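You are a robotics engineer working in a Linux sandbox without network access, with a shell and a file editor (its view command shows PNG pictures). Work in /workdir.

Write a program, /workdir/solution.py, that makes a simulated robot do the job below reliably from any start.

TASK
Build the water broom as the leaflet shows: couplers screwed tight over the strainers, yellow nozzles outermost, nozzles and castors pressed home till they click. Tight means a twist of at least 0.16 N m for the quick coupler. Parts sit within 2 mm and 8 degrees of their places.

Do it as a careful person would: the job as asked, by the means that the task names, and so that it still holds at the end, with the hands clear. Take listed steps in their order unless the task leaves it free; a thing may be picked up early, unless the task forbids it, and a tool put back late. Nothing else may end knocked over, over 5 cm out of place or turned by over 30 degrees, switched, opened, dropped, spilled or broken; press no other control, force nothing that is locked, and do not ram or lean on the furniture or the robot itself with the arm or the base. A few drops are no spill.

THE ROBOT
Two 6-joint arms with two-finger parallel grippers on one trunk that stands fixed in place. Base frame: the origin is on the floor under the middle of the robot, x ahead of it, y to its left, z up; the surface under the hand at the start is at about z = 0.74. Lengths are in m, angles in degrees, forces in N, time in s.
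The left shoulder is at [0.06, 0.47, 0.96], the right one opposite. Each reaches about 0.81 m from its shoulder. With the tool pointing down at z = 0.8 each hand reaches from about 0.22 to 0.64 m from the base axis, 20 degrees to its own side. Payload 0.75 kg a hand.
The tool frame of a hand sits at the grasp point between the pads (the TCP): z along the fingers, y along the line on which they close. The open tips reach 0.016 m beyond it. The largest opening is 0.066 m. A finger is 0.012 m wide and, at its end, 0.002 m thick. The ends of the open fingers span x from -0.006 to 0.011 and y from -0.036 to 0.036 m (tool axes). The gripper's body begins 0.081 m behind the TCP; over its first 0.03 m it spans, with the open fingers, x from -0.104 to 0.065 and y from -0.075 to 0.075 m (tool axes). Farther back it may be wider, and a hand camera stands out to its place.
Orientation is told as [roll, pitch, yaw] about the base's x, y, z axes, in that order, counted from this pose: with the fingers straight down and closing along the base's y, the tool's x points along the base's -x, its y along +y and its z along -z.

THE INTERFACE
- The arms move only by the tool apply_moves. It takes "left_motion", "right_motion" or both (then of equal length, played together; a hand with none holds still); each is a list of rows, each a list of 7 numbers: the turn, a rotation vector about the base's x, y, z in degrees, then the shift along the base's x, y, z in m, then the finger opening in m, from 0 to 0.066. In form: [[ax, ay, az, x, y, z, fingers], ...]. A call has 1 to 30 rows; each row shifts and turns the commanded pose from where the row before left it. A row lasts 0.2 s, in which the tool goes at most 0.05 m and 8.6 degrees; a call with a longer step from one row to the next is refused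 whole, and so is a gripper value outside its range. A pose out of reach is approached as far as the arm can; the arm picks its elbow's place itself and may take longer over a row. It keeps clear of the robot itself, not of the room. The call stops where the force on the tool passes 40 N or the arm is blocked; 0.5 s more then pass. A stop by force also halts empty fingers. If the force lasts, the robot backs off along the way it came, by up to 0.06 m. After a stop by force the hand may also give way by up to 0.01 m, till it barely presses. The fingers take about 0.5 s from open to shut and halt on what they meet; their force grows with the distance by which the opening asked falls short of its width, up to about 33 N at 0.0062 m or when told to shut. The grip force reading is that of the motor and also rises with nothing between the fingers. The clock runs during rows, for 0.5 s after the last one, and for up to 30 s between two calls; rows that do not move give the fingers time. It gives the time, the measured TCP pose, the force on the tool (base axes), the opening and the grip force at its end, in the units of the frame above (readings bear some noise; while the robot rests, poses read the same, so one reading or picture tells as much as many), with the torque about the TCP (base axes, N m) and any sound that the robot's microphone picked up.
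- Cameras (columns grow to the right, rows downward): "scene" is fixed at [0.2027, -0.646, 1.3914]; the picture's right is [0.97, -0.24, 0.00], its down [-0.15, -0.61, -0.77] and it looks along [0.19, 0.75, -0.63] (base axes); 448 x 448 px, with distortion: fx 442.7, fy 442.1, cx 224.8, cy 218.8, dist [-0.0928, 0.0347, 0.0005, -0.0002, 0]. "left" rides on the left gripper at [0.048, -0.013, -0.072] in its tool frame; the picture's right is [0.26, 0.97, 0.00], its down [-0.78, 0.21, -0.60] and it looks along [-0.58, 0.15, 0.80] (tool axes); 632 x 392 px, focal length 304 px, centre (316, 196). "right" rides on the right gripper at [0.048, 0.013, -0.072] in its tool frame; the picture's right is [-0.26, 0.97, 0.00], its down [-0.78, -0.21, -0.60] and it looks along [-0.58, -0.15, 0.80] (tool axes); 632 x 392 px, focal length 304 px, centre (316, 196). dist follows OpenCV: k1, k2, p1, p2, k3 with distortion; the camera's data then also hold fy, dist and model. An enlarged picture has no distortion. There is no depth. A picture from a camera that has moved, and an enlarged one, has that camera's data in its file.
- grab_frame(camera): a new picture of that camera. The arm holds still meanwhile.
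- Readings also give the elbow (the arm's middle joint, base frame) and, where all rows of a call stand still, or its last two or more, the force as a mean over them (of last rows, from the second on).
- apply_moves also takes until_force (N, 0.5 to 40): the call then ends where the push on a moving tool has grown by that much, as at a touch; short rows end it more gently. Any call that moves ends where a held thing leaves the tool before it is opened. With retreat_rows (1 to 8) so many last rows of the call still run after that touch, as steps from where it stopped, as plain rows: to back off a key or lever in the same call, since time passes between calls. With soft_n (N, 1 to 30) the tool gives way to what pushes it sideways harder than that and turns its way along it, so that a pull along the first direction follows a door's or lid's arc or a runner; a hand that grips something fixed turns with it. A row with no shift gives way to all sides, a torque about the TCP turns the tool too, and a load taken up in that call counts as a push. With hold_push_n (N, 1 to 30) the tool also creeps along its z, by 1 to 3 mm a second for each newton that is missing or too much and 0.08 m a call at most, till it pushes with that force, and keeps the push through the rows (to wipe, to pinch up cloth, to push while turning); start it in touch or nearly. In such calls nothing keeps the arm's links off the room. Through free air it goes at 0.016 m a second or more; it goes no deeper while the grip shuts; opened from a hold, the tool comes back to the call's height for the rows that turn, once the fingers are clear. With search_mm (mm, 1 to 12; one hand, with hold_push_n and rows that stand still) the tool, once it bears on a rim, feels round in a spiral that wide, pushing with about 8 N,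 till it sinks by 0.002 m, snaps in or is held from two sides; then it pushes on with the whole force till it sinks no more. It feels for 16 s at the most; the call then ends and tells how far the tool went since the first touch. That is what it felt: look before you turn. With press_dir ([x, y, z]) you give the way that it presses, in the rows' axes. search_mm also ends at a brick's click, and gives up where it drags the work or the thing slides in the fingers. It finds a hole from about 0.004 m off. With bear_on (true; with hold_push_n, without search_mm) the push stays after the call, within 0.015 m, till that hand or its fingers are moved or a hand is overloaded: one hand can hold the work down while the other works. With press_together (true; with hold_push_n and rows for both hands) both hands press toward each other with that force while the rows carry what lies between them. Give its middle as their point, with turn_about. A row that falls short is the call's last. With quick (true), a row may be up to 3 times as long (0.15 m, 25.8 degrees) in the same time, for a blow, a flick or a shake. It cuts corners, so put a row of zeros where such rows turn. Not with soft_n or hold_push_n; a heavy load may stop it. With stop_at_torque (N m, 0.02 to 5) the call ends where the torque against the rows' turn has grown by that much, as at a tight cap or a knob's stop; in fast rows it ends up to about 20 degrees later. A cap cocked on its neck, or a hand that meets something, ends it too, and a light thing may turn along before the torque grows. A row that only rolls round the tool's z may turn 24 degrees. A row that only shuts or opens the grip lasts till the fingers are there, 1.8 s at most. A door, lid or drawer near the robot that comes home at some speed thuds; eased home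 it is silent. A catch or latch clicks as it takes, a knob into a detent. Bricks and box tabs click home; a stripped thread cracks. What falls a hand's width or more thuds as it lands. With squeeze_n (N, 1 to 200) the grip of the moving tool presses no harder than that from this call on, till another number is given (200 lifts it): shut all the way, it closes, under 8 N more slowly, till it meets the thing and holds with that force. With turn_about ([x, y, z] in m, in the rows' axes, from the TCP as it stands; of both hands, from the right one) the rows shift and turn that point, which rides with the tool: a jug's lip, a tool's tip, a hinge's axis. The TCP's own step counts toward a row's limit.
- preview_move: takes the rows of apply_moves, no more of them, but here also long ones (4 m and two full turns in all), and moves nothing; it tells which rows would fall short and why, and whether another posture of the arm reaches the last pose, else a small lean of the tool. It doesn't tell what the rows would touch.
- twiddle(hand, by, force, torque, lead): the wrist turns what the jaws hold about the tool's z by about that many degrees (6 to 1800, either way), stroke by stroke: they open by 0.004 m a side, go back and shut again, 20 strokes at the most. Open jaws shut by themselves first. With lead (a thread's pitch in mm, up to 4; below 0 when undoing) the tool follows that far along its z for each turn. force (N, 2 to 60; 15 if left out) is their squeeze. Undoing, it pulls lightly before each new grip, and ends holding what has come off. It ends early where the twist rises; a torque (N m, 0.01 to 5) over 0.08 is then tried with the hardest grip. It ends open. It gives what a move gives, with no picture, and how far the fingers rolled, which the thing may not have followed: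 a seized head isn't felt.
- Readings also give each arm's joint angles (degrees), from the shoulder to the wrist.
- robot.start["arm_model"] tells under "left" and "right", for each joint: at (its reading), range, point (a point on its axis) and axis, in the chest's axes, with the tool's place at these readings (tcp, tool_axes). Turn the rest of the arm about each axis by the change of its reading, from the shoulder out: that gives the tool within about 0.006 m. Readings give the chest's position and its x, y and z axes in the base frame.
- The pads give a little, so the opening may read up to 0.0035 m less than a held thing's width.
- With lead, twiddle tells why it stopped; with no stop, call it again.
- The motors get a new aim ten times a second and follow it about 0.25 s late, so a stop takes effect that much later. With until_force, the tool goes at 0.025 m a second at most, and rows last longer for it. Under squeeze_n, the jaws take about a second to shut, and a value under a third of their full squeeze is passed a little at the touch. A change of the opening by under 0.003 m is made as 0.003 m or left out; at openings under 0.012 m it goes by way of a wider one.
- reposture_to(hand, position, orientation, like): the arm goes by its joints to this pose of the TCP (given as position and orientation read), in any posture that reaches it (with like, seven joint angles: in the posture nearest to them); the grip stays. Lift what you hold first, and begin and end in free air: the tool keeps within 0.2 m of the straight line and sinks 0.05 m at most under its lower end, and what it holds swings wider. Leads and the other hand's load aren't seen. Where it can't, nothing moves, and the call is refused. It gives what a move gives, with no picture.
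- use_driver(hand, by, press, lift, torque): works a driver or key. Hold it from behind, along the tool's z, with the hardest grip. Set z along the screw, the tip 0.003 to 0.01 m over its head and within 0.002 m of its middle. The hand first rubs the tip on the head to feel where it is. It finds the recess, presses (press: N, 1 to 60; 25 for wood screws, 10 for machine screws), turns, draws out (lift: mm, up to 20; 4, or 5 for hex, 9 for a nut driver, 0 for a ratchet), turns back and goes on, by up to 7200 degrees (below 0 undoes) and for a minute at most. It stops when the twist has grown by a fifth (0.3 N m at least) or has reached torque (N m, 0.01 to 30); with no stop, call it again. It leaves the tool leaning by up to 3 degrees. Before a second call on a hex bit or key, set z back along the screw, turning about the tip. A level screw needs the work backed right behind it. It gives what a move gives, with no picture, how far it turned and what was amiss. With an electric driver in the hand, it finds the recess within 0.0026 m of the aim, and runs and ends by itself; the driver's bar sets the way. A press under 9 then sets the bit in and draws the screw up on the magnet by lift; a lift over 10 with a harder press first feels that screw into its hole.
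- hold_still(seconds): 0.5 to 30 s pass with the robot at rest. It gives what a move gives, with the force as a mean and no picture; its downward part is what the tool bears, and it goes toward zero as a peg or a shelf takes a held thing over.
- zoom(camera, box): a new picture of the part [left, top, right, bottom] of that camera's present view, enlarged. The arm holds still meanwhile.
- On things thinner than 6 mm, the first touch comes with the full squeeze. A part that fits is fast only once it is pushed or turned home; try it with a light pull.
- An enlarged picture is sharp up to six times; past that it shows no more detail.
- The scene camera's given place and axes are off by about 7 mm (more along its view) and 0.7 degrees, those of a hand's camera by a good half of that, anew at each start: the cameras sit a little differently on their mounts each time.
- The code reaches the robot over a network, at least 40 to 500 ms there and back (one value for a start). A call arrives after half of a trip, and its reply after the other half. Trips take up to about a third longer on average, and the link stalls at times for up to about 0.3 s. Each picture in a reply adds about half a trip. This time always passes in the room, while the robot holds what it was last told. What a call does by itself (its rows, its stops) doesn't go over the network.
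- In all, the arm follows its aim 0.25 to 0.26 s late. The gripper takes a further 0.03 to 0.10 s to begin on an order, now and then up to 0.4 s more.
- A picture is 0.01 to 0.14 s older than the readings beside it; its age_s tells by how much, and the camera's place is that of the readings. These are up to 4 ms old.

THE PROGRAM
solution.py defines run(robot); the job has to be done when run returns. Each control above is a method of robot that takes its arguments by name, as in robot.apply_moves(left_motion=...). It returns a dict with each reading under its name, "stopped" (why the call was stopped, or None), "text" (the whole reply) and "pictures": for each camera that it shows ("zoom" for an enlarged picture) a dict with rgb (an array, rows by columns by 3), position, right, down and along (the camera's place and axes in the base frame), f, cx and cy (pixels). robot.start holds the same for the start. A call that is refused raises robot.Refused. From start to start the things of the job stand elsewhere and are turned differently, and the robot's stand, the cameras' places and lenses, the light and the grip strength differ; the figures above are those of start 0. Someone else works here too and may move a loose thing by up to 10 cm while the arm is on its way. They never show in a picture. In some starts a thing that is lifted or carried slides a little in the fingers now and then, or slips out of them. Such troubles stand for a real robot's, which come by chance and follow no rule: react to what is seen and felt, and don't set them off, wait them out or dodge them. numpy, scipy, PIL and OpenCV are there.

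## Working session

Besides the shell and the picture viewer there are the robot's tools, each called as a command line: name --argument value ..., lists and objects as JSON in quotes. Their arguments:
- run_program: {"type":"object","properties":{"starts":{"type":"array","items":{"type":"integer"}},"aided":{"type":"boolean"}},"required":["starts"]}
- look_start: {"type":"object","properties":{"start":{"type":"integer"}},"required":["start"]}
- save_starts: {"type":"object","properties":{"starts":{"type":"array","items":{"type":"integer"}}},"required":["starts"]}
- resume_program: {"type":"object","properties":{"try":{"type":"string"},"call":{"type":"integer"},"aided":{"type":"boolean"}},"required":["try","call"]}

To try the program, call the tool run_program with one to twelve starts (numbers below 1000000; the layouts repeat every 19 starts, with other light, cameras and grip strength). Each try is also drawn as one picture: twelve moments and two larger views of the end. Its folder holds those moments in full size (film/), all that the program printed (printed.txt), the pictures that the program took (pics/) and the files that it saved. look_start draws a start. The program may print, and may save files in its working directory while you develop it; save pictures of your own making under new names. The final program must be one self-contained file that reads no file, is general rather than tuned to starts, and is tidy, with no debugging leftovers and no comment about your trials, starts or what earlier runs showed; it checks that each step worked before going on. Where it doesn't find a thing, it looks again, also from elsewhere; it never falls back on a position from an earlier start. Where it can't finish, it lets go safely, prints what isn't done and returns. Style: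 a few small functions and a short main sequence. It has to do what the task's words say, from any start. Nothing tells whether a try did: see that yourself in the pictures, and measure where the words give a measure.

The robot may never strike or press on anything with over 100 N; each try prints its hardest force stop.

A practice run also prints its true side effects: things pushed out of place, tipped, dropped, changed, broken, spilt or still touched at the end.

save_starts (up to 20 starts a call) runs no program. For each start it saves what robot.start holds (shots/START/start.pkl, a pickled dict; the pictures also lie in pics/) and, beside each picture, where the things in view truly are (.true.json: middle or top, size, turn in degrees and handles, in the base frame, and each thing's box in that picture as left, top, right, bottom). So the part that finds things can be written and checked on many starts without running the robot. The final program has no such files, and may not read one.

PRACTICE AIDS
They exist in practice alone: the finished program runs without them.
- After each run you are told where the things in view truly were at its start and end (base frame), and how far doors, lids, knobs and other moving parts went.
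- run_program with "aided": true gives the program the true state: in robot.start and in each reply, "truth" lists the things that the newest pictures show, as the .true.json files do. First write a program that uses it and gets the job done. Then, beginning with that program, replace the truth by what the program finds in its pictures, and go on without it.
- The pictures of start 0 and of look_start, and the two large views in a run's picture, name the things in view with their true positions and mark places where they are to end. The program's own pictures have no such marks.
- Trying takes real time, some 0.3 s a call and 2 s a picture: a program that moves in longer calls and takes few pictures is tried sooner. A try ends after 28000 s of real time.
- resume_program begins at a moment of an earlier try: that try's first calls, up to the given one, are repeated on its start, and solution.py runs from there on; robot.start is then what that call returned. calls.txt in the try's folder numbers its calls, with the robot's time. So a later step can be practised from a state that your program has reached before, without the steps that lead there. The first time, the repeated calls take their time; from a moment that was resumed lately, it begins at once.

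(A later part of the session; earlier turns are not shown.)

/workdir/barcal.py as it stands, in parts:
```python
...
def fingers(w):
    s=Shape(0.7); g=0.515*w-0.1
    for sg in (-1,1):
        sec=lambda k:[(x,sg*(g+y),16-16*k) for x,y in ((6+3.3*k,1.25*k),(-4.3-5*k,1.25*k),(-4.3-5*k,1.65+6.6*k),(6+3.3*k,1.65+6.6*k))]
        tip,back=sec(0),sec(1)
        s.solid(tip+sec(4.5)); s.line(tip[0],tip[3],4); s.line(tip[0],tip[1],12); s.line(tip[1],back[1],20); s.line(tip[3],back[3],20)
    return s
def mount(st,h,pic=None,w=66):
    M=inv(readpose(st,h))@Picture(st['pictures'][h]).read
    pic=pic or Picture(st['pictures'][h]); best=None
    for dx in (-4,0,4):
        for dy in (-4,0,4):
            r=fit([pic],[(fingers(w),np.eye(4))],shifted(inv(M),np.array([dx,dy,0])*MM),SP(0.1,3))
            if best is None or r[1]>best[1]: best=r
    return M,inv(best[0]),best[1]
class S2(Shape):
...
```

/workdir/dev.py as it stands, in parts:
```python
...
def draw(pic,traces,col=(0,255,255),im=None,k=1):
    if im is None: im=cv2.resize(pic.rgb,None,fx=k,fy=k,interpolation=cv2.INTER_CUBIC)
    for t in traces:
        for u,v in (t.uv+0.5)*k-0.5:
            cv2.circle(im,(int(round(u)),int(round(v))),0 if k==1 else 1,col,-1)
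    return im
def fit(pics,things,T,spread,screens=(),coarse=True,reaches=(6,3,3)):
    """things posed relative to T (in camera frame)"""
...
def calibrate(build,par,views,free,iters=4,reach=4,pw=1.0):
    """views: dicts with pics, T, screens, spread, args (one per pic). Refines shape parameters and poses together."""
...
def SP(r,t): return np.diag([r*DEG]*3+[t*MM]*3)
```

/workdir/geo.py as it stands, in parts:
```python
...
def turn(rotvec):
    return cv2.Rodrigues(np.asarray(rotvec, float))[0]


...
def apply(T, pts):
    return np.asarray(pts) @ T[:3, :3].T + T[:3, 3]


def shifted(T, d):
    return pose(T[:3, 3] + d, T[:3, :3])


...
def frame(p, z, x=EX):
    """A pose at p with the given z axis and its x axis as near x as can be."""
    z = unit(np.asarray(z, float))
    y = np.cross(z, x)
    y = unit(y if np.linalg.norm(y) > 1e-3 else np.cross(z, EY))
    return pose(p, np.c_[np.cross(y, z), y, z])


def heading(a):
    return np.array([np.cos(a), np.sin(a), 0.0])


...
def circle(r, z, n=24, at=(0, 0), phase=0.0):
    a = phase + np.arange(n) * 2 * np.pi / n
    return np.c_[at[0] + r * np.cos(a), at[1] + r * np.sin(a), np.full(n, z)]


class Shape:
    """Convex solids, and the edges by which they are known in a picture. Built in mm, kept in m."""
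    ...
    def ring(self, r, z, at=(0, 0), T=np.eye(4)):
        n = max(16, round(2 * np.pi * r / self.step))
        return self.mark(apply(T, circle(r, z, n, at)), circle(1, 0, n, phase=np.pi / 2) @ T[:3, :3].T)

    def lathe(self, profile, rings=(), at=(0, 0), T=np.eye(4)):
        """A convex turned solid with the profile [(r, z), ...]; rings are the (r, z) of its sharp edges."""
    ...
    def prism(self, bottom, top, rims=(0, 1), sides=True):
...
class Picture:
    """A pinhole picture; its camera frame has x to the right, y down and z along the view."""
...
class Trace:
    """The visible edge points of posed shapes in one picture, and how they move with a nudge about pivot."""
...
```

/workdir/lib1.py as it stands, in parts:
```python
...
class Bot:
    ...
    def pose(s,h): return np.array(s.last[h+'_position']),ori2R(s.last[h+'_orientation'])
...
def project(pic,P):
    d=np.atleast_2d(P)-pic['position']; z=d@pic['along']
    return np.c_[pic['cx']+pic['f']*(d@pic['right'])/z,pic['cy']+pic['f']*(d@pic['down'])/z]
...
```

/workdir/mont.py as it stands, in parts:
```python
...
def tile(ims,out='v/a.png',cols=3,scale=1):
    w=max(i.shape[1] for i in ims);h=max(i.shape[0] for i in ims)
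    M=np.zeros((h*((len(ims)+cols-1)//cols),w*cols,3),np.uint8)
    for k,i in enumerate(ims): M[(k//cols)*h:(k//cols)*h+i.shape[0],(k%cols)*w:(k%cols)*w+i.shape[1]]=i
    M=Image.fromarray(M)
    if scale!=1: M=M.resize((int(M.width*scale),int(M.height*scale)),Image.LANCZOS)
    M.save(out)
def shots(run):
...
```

View /workdir/start0/pics/000_scene.png

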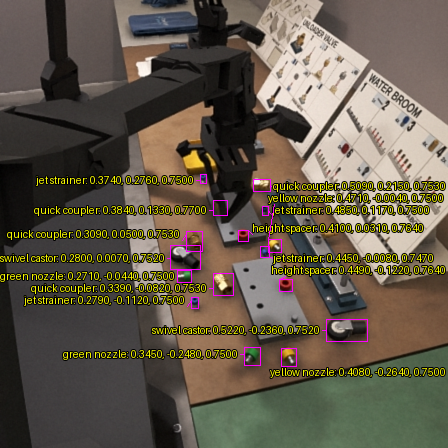

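View /workdir/v/a.png

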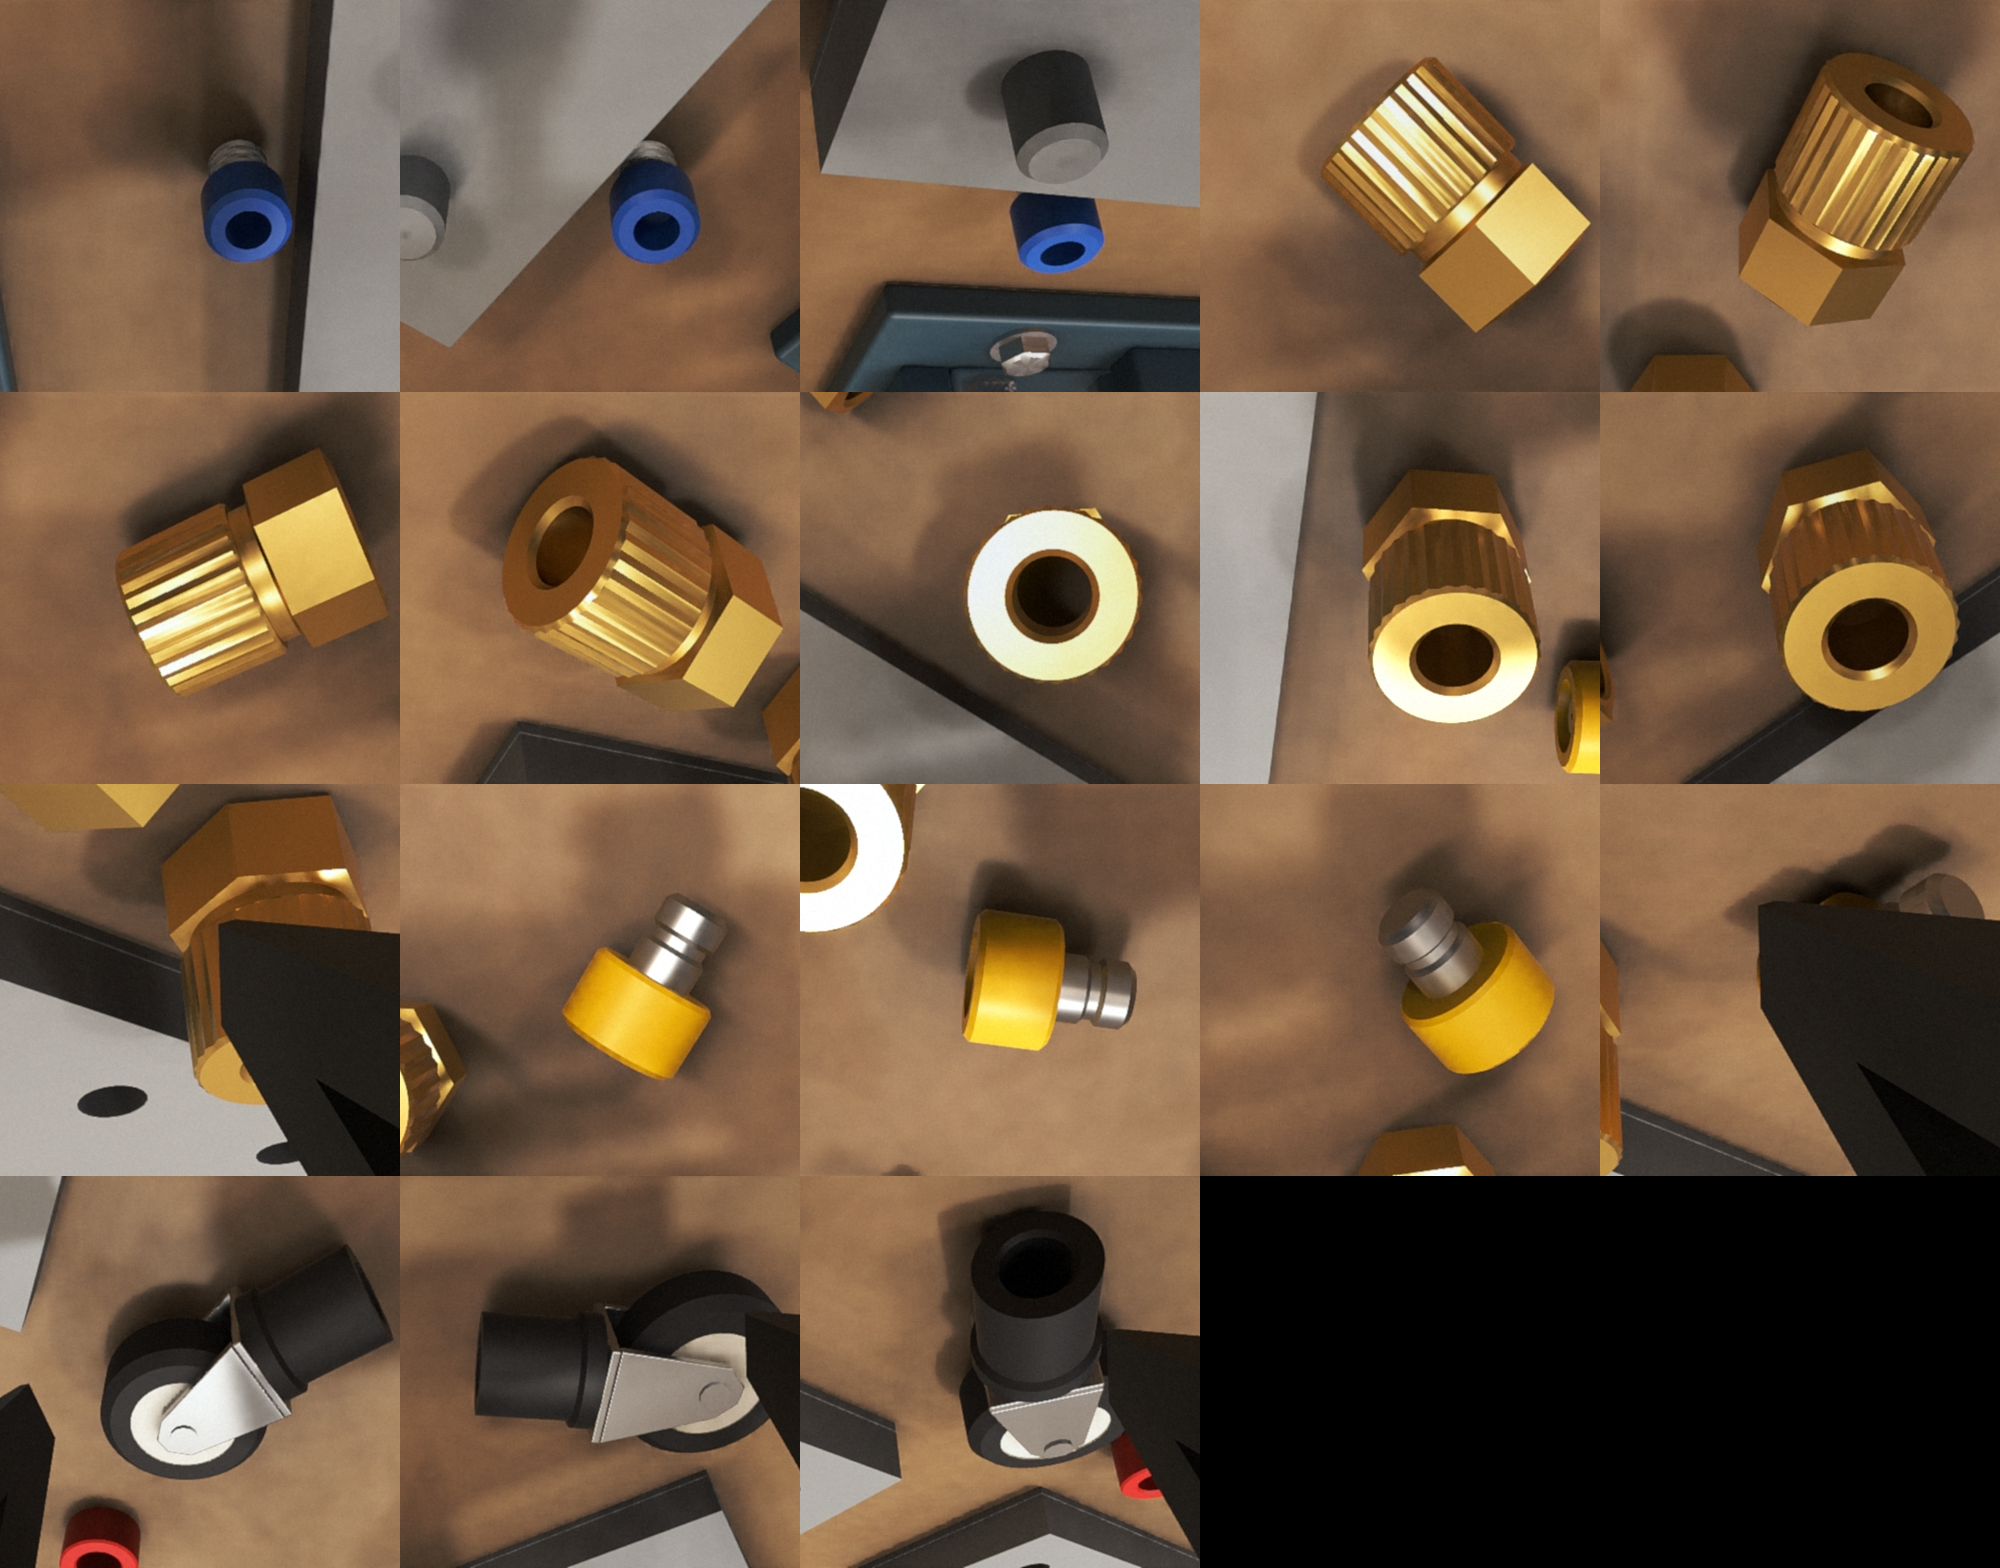

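```bash
cd /workdir; ls runs; ls shots/0 shots/0/pics; python3 -c "
import json
d=json.load(open('shots/0/pics/000_scene.true.json'))
print(type(d))
for t in (d if isinstance(d,list) else d.get('things',d)): print(t)
"; cat top.py | head -50
```

```text
002_start1
003_start0
004_start4
005_start5
006_start4
007_start14
007_start3
007_start7
008_start14
shots/0:
pics
start.pkl

shots/0/pics:
000_left.json
000_left.png
000_left.true.json
000_right.json
000_right.png
000_right.true.json
000_scene.json
000_scene.png
000_scene.true.json
<class 'dict'>
{'name': 'jet strainer', 'centre': [0.485, 0.117, 0.75], 'size': [0.013, 0.013, 0.02], 'yaw': 96.0, 'tilt': 0, 'foot_top_z': [0.74, 0.76], 'box': [262, 206, 268, 215]}
{'name': 'jet strainer', 'centre': [0.374, 0.276, 0.75], 'size': [0.013, 0.013, 0.02], 'yaw': 76.0, 'tilt': 0, 'foot_top_z': [0.74, 0.76], 'box': [200, 174, 206, 183]}
{'name': 'jet strainer', 'centre': [0.279, -0.112, 0.75], 'size': [0.013, 0.013, 0.02], 'yaw': -61.0, 'tilt': 0, 'foot_top_z': [0.74, 0.76], 'box': [191, 297, 198, 308]}
{'name': 'jet strainer', 'centre': [0.445, -0.008, 0.747], 'size': [0.013, 0.013, 0.02], 'yaw': -171.0, 'tilt': 90, 'foot_top_z': [0.739, 0.754], 'box': [260, 246, 269, 257]}
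{'name': 'height spacer', 'centre': [0.41, 0.031, 0.764], 'size': [0.022, 0.022, 0.014], 'yaw': -53.0, 'tilt': 0, 'foot_top_z': [0.757, 0.771], 'box': [238, 230, 248, 241]}
{'name': 'height spacer', 'centre': [0.449, -0.122, 0.764], 'size': [0.022, 0.022, 0.014], 'yaw': -177.0, 'tilt': 0, 'foot_top_z': [0.757, 0.771], 'box': [279, 279, 292, 291]}
{'name': 'quick coupler', 'centre': [0.509, 0.215, 0.753], 'size': [0.026, 0.028, 0.036], 'yaw': 146.0, 'tilt': 88, 'foot_top_z': [0.739, 0.766], 'box': [253, 179, 270, 191]}
{'name': 'quick coupler', 'centre': [0.309, 0.05, 0.753], 'size': [0.026, 0.028, 0.036], 'yaw': 97.0, 'tilt': 88, 'foot_top_z': [0.739, 0.766], 'box': [186, 231, 202, 251]}
{'name': 'quick coupler', 'centre': [0.339, -0.082, 0.753], 'size': [0.026, 0.028, 0.036], 'yaw': -76.0, 'tilt': 88, 'foot_top_z': [0.739, 0.766], 'box': [213, 273, 233, 295]}
{'name': 'quick coupler', 'centre': [0.384, 0.133, 0.77], 'size': [0.026, 0.028, 0.036], 'yaw': 93.0, 'tilt': 88, 'foot_top_z': [0.756, 0.783], 'box': [213, 200, 227, 215]}
{'name': 'yellow nozzle', 'centre': [0.471, -0.004, 0.75], 'size': [0.021, 0.021, 0.026], 'yaw': 24.0, 'tilt': 90, 'foot_top_z': [0.736, 0.765], 'box': [268, 239, 281, 252]}
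{'name': 'green nozzle', 'centre': [0.271, -0.044, 0.75], 'size': [0.021, 0.021, 0.026], 'yaw': 176.0, 'tilt': 90, 'foot_top_z': [0.74, 0.761], 'box': [177, 270, 191, 282]}
{'name': 'green nozzle', 'centre': [0.345, -0.248, 0.75], 'size': [0.021, 0.021, 0.026], 'yaw': -136.0, 'tilt': 90, 'foot_top_z': [0.74, 0.761], 'box': [244, 347, 260, 365]}
{'name': 'yellow nozzle', 'centre': [0.408, -0.264, 0.75], 'size': [0.021, 0.021, 0.026], 'yaw': -82.0, 'tilt': 90, 'foot_top_z': [0.74, 0.761], 'box': [281, 348, 296, 366]}
{'name': 'swivel castor', 'centre': [0.28, 0.007, 0.752], 'size': [0.038, 0.025, 0.067], 'yaw': -150.0, 'tilt': 92, 'foot_top_z': [0.738, 0.766], 'box': [170, 245, 200, 269]}
{'name': 'swivel castor', 'centre': [0.522, -0.236, 0.752], 'size': [0.038, 0.025, 0.067], 'yaw': -103.0, 'tilt': 92, 'foot_top_z': [0.739, 0.766], 'box': [326, 319, 367, 341]}
import pickle,numpy as np,cv2
from PIL import Image
def proj(pic,P):
    d=P-pic['position']; z=d@pic['along']; x=d@pic['right']/z; y=d@pic['down']/z
    if 'dist' in pic:
        k1,k2,p1,p2,k3=pic['dist']; r2=x*x+y*y; s=1+k1*r2+k2*r2*r2+k3*r2**3
        x,y=x*s+2*p1*x*y+p2*(r2+2*x*x),y*s+p1*(r2+2*y*y)+2*p2*x*y
    return pic['cx']+pic['f']*x,pic['cy']+pic.get('fy',pic['f'])*y
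ims=[]
for s in range(19):
    pic=pickle.load(open(f'shots/{s}/start.pkl','rb'))['pictures']['scene']
    X,Y=np.meshgrid(np.arange(0.75,0.2,-0.002),np.arange(0.5,-0.4,-0.002),indexing='ij')
    u,v=proj(pic,np.dstack([X,Y,X*0+0.765]))
    im=cv2.remap(pic['rgb'],u.astype('f'),v.astype('f'),cv2.INTER_LINEAR)
    for x in (0.5,0.6): im[int((0.75-x)/0.002),::4]=(0,255,255)
    im[::4,250]=(0,255,255)
    for sy in (1,-1):
        for r in (0.595,0.70): cv2.circle(im,(int((0.5-sy*0.47)/0.002),int((0.75-0.06)/0.002)),int(r/0.002),(255,0,255),1)
    cv2.putText(im,str(s),(5,20),0,0.7,(255,255,0),2)
    ims.append(im)
ims.append(ims[0]*0)
Image.fromarray(np.vstack([np.hstack(ims[i*4:i*4+4]) for i in range(5)])).save('v/a.png')
```

```bash
cd /workdir; cat > partcal.py <<'EOF'
from barcal import *
import json,sys
AXLE=pose((0,0,0),turn([np.pi/2,0,0]))
def strainer(p):
    s=Shape(0.7); r,z=p['r'],p['z']
    s.lathe([(p['sr']-p['sc'],0),(p['sr'],p['sc']),(p['sr'],z)],[(p['sr']-p['sc'],0)])
    return s.lathe([(r-p['c0'],z),(r,z+p['c0']),(r,p['h']-p['c']),(r-p['c'],p['h'])],[(r,z+p['c0']),(r,p['h']-p['c']),(r-p['c'],p['h']),(p['b'],p['h'])])
def nozzle(p):
    s=Shape(0.8); r,z,q=p['r'],p['z'],p['sr']
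    s.lathe([(q-p['sc'],0),(q,p['sc']),(q,z)],[(q-p['sc'],0),(q,p['sc']),(q,p['g0']),(q,p['g1']),(q,z)])
    return s.lathe([(r-p['c0'],z),(r,z+p['c0']),(r,p['h']-p['c']),(r-p['c'],p['h'])],[(r-p['c0'],z),(r,z+p['c0']),(r,p['h']-p['c']),(r-p['c'],p['h']),(p['b'],p['h'])])
def coupler(p):
    s=S2(0.9); r=p['r']
    s.prism(circle(p['hr'],0,6),circle(p['hr'],p['hz'],6)).ring(p['b0'],0)
    s.lathe([(p['nr'],p['hz']),(p['nr'],p['z'])],[(p['nr'],p['hz'])])
    return s.lathe([(r,p['z']),(r,p['h']-p['c']),(p['tr'],p['h'])],[(r,p['z']),(p['tr'],p['h']),(p['b'],p['h'])])
def spacer(p):
    r=p['r'];c=p['c'];h=p['h']
    return Shape(0.8).lathe([(r-c,0),(r,c),(r,h-c),(r-c,h)],[(r-c,0),(r,c),(r,h-c),(r-c,h),(p['b'],0),(p['b'],h)])
def castor(p):
    s=S2(1.2); r=p['r']; A=shifted(AXLE,[0,0,p['wz']]); w=p['ww']
    s.lathe([(r,0),(r,p['z'])],[(r,0),(p['b'],0)])
    s.lathe([(p['cr'],p['z']),(p['cr'],p['cz'])],[(p['cr'],p['z'])])
    s.lathe([(p['wr']-p['wc'],-w),(p['wr'],p['wc']-w),(p['wr'],w-p['wc']),(p['wr']-p['wc'],w)],[(p['wr'],p['wc']-w),(p['wr'],w-p['wc']),(p['hub'],w),(p['hub'],-w)],T=A)
    side=[(-p['f0'],p['fz']),(p['f0'],p['fz']),(p['f1'],p['fz1']),(0,p['fz2']),(-p['f1'],p['fz1'])]
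    for sg in (-1,1):
        s.prism([(x,sg*w,z) for x,z in side],[(x,sg*p['fy'],z) for x,z in side],rims=(1,),sides=False)
    return s
PAR=dict(strainer=dict(r=6.5,z=11,sr=4.4,sc=0.5,c0=0.5,c=1,h=20,b=3),
 nozzle=dict(r=10.5,z=14,sr=5.7,sc=1.2,g0=5,g1=7.5,c0=1,c=1,h=26,b=7),
 coupler=dict(r=12.8,hr=14,hz=12,b0=9,nr=11,z=16,h=36,c=0.8,tr=12,b=6.7),
 spacer=dict(r=11,c=0.6,h=14,b=6.3),
 castor=dict(r=11,z=20,b=7,cr=12.5,cz=24,wz=48,ww=7,wr=19,wc=1,hub=11,f0=12,fz=25,f1=5,fz1=51,fz2=54,fy=10))
B=dict(strainer=strainer,nozzle=nozzle,coupler=coupler,spacer=spacer,castor=castor)
H=dict(strainer=20,nozzle=26,coupler=36,spacer=14,castor=67)
def truth_poses(t,kind):
    out=[];c=np.array(t['centre'])
    for dy in ([0,90,180,270] if t['tilt']>20 else [0,20,40]):
        a=(t['yaw']+dy)*DEG; ti=t['tilt']*DEG
        z=heading(a)*np.sin(ti)+UP*np.cos(ti)
        T=frame(c-z*H[kind]/2*MM,z,heading(a+np.pi/2)); out.append(T)
    return out
if __name__=='__main__':
    st,S=shots('008_start14'); M,Mc,sc=mount(st,'right')
    V={k:[] for k in B}
    for i,z in enumerate(S):
        if not z['zoom']: continue
        pic=Picture(z); C=pic.read@inv(M)@Mc; scr=[(fingers(66),inv(Mc),1.0*MM)]
        t=min(st['truth'],key=lambda t:np.linalg.norm(pic.project(apply(inv(C),t['centre']))-[316,196]) if apply(inv(C),t['centre'])[2]>0 else 1e9)
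        kind=t['name'].split()[-1]; sh=B[kind](PAR[kind]); best=None
        for j,T0 in enumerate(truth_poses(t,kind)):
            T0=inv(C)@T0
            for dx in (-7,0,7):
              for dy in (-7,0,7):
                r=fit([pic],[(sh,np.eye(4))],shifted(T0,np.array([dx,dy,0])*MM),SP(4,4),scr)
                if len(r[2]) and (best is None or r[1]*len(r[2][0].uv)**.3>best[1]*len(best[2][0].uv)**.3): best=(*r,j)
        print(i,kind,t['yaw'],t['tilt'],round(best[1],2),best[3],len(best[2][0].uv))
        V[kind].append(dict(pics=[pic],T=best[0],screens=scr,spread=SP(4,4),score=best[1]))
    pickle.dump(V,open('partviews.pkl','wb'))
    tile([draw(v['pics'][0],[Trace(v['pics'][0],[(B[k](PAR[k]),v['T'])],v['T'][:3,3],v['screens'])])[:,116:516] for k in V for v in V[k]],cols=6,scale=0.75)
EOF
time python3 partcal.py
```

```text
1 strainer 155.0 0 0.77 0 191
3 strainer 155.0 0 0.68 1 191
5 strainer 155.0 0 0.66 1 201
7 coupler 73.0 88 0.57 2 338
9 coupler 73.0 88 0.43 2 404
11 coupler 73.0 88 0.56 2 345
13 coupler 73.0 88 0.48 2 371
15 coupler -175.0 0 0.99 2 138
17 coupler -175.0 0 0.74 2 382
19 coupler -175.0 0 0.72 2 372
21 coupler -175.0 0 0.54 2 271
23 nozzle -173.0 90 0.65 2 301
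25 nozzle -173.0 90 0.64 2 334
27 nozzle -173.0 90 0.5 2 383
29 nozzle -173.0 90 0.74 2 43
31 castor 145.0 92 0.54 3 407
33 castor 145.0 92 0.53 3 353
35 castor 145.0 92 0.49 3 317
real	0m31.062s
user	0m30.270s
sys	0m0.752s
```

View /workdir/v/a.png

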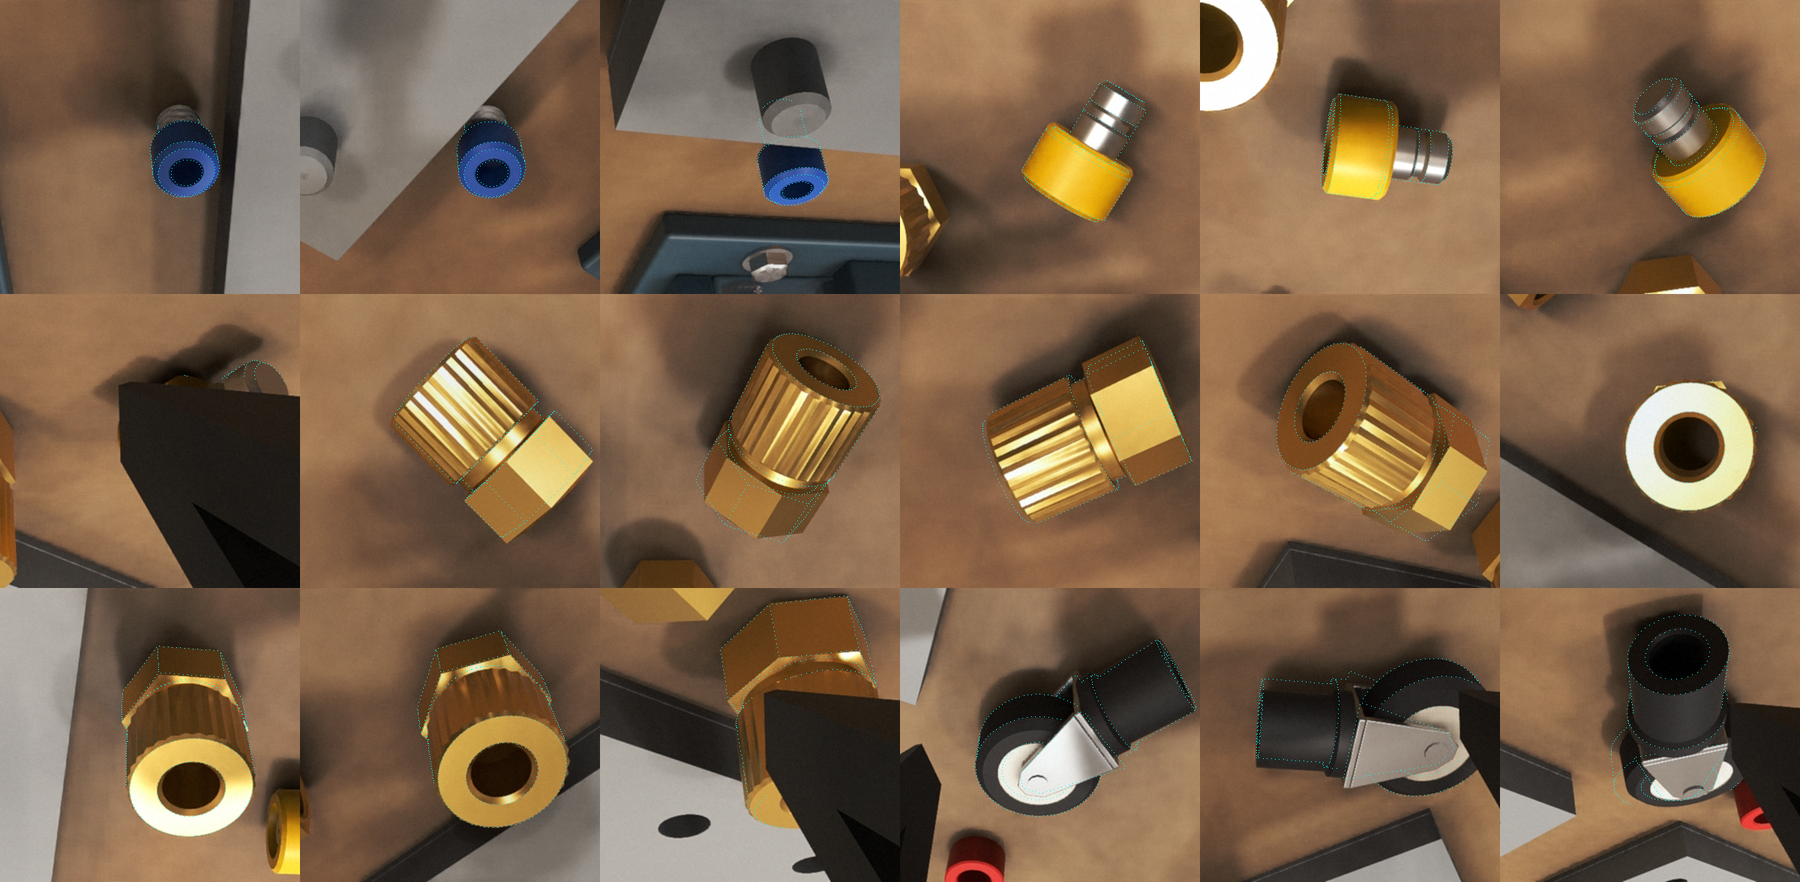

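```bash
cd /workdir; cat > partcal2.py <<'EOF'
from partcal import *
V=pickle.load(open('partviews.pkl','rb'))
del V['nozzle'][3]; del V['strainer'][2]; del V['coupler'][7]; del V['coupler'][4]
for v in V['coupler']:
    best=max((fit(v['pics'],[(coupler(PAR['coupler']),np.eye(4))],v['T']@pose((0,0,0),turn([0,0,a*DEG])),SP(4,2),v['screens'])+(a,) for a in range(0,60,10)),key=lambda r:r[1]); v['T']=best[0]; print(best[1],best[3])
PAR['castor'].update(z=19,cz=22.5,fz=25,ww=7.5,f0=11.5)
for k,fix in (('strainer',['r','h']),('nozzle',['r']),('coupler',['h']),('castor',['wr'])):
    for reach in (8,5,3): calibrate(B[k],PAR[k],V[k],[n for n in PAR[k] if n not in fix],reach=reach) 
pickle.dump((V,PAR),open('partviews2.pkl','wb'))
tile([draw(v['pics'][0],[Trace(v['pics'][0],[(B[k](PAR[k]),v['T'])],v['T'][:3,3],v['screens'])])[:,116:516] for k in V for v in V[k]],cols=5,scale=1)
EOF
time python3 partcal2.py | awk 'NR<=6 || NR%3==0'
```

```text
0.68171096 20
0.60473144 30
0.6423452 40
0.6150385 30
0.74311376 0
0.7132357 0
z=10.71(0.71) sr=4.56(0.06) sc=0.50(1.00) c0=0.21(0.71) c=0.96(0.02) b=3.32(0.02) | scores [0.87 0.84]
z=13.08(0.04) sr=5.53(0.02) sc=1.22(0.03) g0=5.14(0.04) g1=8.20(0.04) c0=0.74(0.03) c=0.63(1.00) h=25.88(0.05) b=8.34(0.21) | scores [0.7  0.75 0.73]
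r=13.05(0.01) hr=14.23(0.01) hz=12.95(0.02) b0=8.18(1.00) nr=10.81(0.03) z=17.04(0.02) c=0.80(1.00) tr=12.39(1.00) b=6.89(0.02) | scores [0.79 0.83 0.79 0.81 0.89 0.81]
r=11.11(0.04) z=20.94(0.07) b=7.11(0.06) cr=12.89(0.06) cz=22.50(1.00) wz=49.30(0.09) ww=9.03(0.09) wc=2.66(0.08) hub=12.02(0.04) f0=10.76(0.07) fz=26.61(0.07) f1=6.38(0.08) fz1=52.08(0.19) fz2=56.18(0.17) fy=11.55(0.09) | scores [0.63 0.6  0.51]
real	0m6.282s
user	0m7.457s
sys	0m0.426s
```

View /workdir/v/a.png

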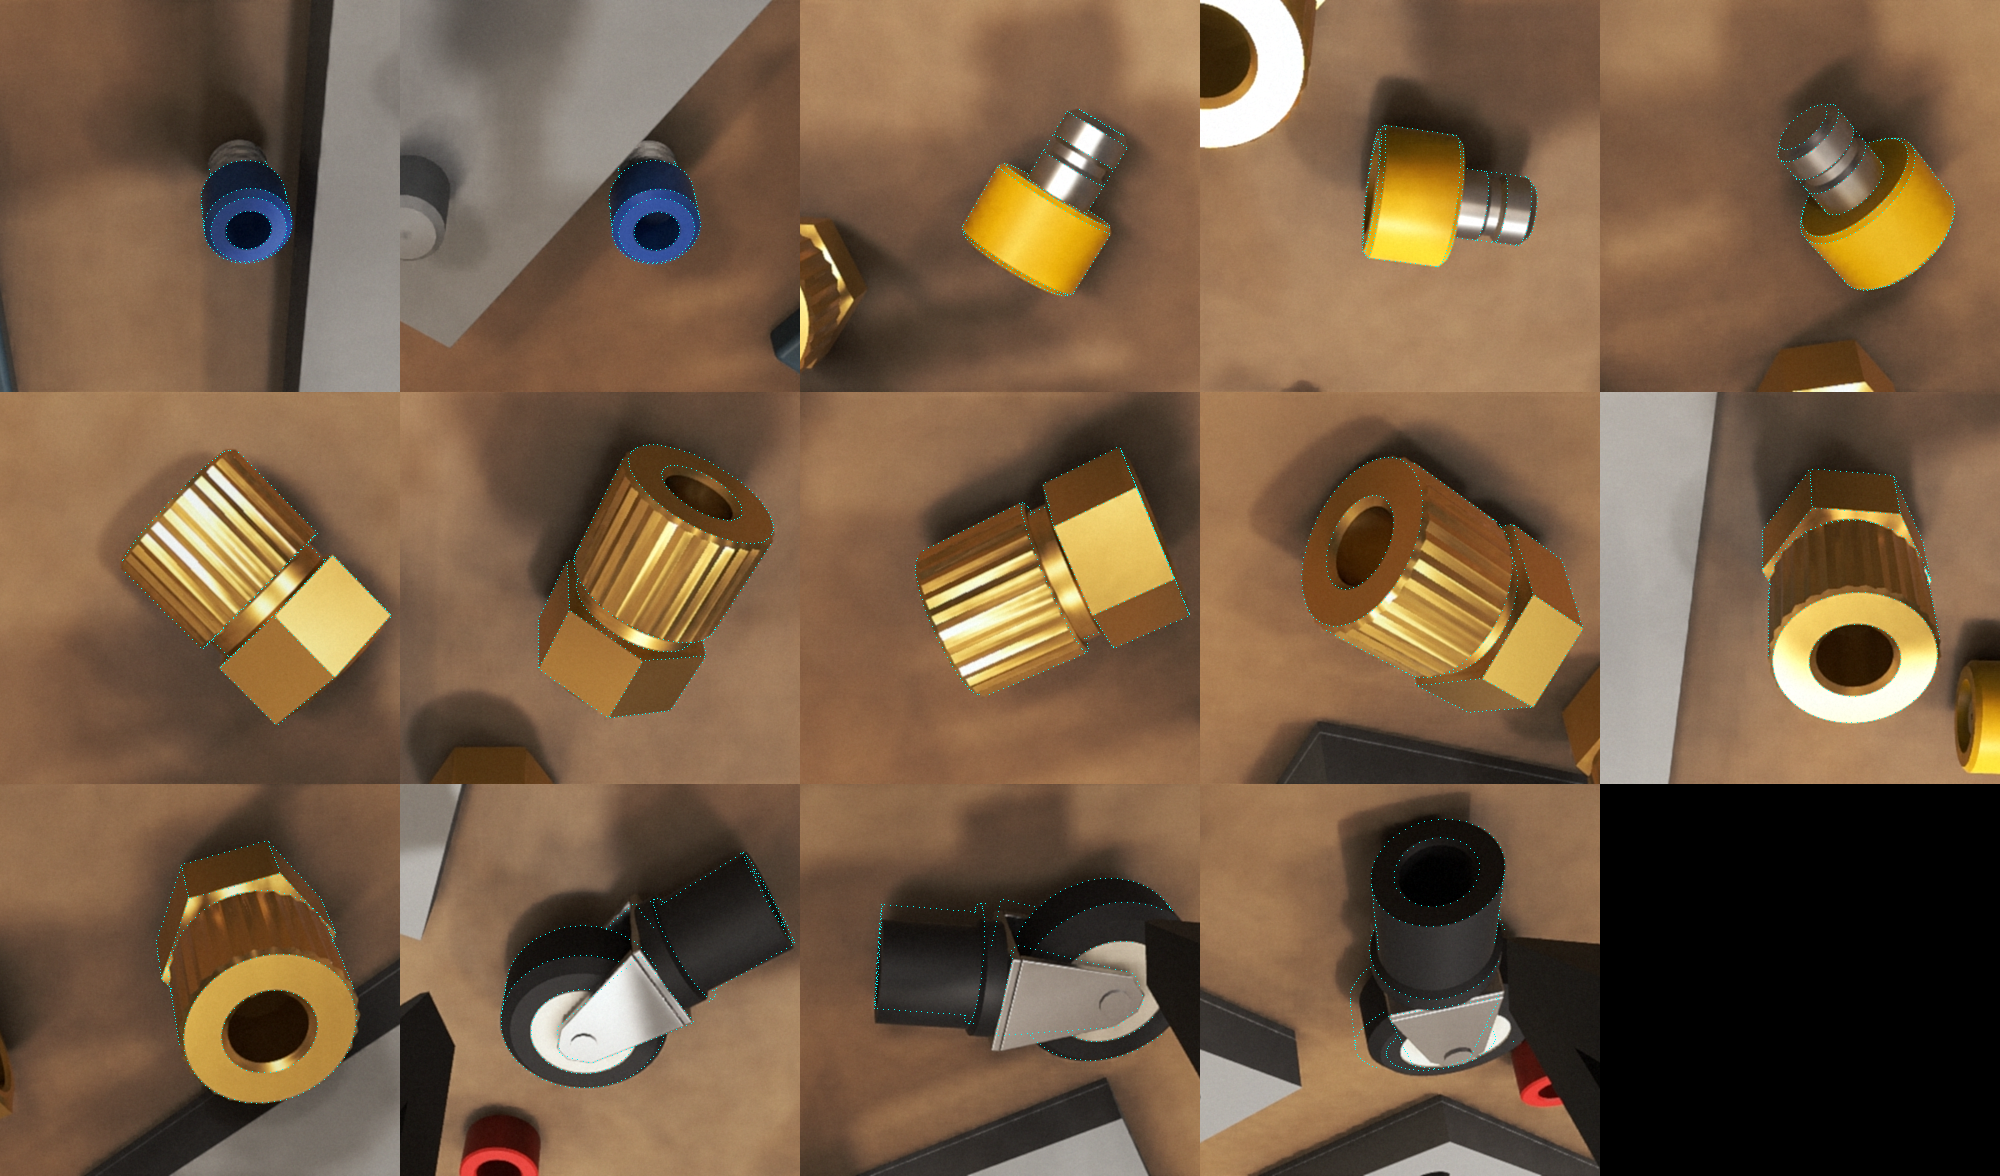

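```bash
cd /workdir; cat > partcal3.py <<'EOF'
from partcal import *
V,PAR=pickle.load(open('partviews2.pkl','rb'))
def castor(p):
    s=S2(1.2); r=p['r']; A=shifted(AXLE,[p['wx'],0,p['wz']]); w=p['ww']
    s.lathe([(r,0),(r,p['z'])],[(r,0),(p['b'],0)])
    s.lathe([(p['cr'],p['z']),(p['cr'],p['fz'])],[(p['cr'],p['z'])])
    s.lathe([(p['wr']-p['wc'],-w),(p['wr'],p['wc']-w),(p['wr'],w-p['wc']),(p['wr']-p['wc'],w)],[(p['wr'],p['wc']-w),(p['wr'],w-p['wc']),(p['hub'],w),(p['hub'],-w)],T=A)
    s.box((-p['f0'],p['f00']),(-p['fy'],p['fy']),(p['fz'],p['fz']+2),rims=(0,),sides=False)
    side=[(-p['f0'],p['fz']+2),(p['f00'],p['fz']+2),(p['wx']+p['f1'],p['fz1']),(p['wx'],p['fz2']),(p['wx']-p['f1'],p['fz1'])]
    for sg in (-1,1):
        s.prism([(x,sg*w,z) for x,z in side],[(x,sg*p['fy'],z) for x,z in side],rims=(1,),sides=False)
    return s
res=[]
for wx in (-4,4):
    P=dict(PAR['castor'],wx=wx,f0=11,f00=11,fz=24,z=20,wz=48,fz1=50,fz2=54,fy=10,ww=8,wc=2); P.pop('cz')
    W=[dict(v) for v in V['castor']]
    for v in W:
        v['T']=max((fit(v['pics'],[(castor(P),np.eye(4))],v['T']@pose((0,0,0),turn([0,b*DEG,a*DEG])),SP(4,3),v['screens']) for a in (-10,0,10) for b in (-5,0,5)),key=lambda r:r[1])[0]
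    for reach in (8,8,5,3): calibrate(castor,P,W,[n for n in P if n!='wr'],reach=reach,pw=0.3)
    res+=[draw(v['pics'][0],[Trace(v['pics'][0],[(castor(P),v['T'])],v['T'][:3,3],v['screens'])])[:,116:516] for v in W]
tile(res,cols=3)
EOF
time python3 partcal3.py | awk 'NR%4==0'
```

```text
r=10.84(0.04) z=21.00(0.07) b=6.95(0.05) cr=12.37(0.05) wz=48.58(0.08) ww=8.70(0.07) wc=2.57(0.07) hub=12.04(0.04) f0=10.51(0.08) fz=25.96(0.07) f1=6.41(0.10) fz1=50.41(0.23) fz2=55.78(0.17) fy=10.50(1.83) wx=-1.72(0.08) f00=10.65(0.10) | scores [0.62 0.54 0.56]
r=10.89(0.03) z=21.26(0.05) b=7.06(0.05) cr=12.42(0.04) wz=48.27(0.07) ww=8.43(0.07) wc=2.46(0.06) hub=12.02(0.03) f0=10.92(0.06) fz=25.33(0.05) f1=5.78(0.07) fz1=50.55(0.18) fz2=55.79(0.23) fy=11.42(0.06) wx=2.98(0.06) f00=10.96(0.07) | scores [0.86 0.86 0.83]
real	0m6.605s
user	0m8.938s
sys	0m0.207s
```

View /workdir/v/a.png

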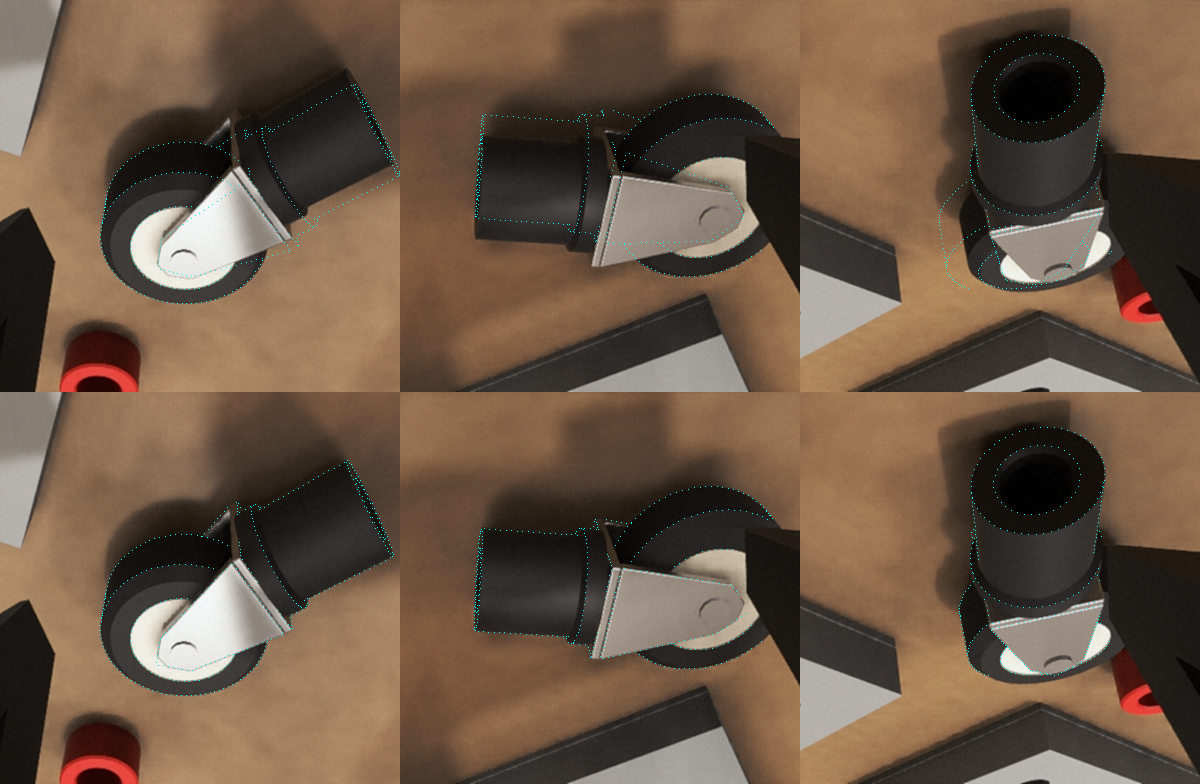

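```bash
cd /workdir
python3 -c "
from dev import *
ims=[]
for s in (1,6,12):
    st=pickle.load(open(f'shots/{s}/start.pkl','rb'))
    ims+= [st['pictures'][h]['rgb'] for h in ('left','right')]
    print([st[h+'_position'] for h in ('left','right')])
tile(ims,cols=2)"
```

```text
[[0.3911, 0.2856, 1.0138], [0.3357, -0.1064, 0.998]]
[[0.2604, 0.1286, 1.0791], [0.2642, -0.1177, 1.0632]]
[[0.2753, 0.0909, 1.0587], [0.3615, -0.2085, 1.0448]]
```

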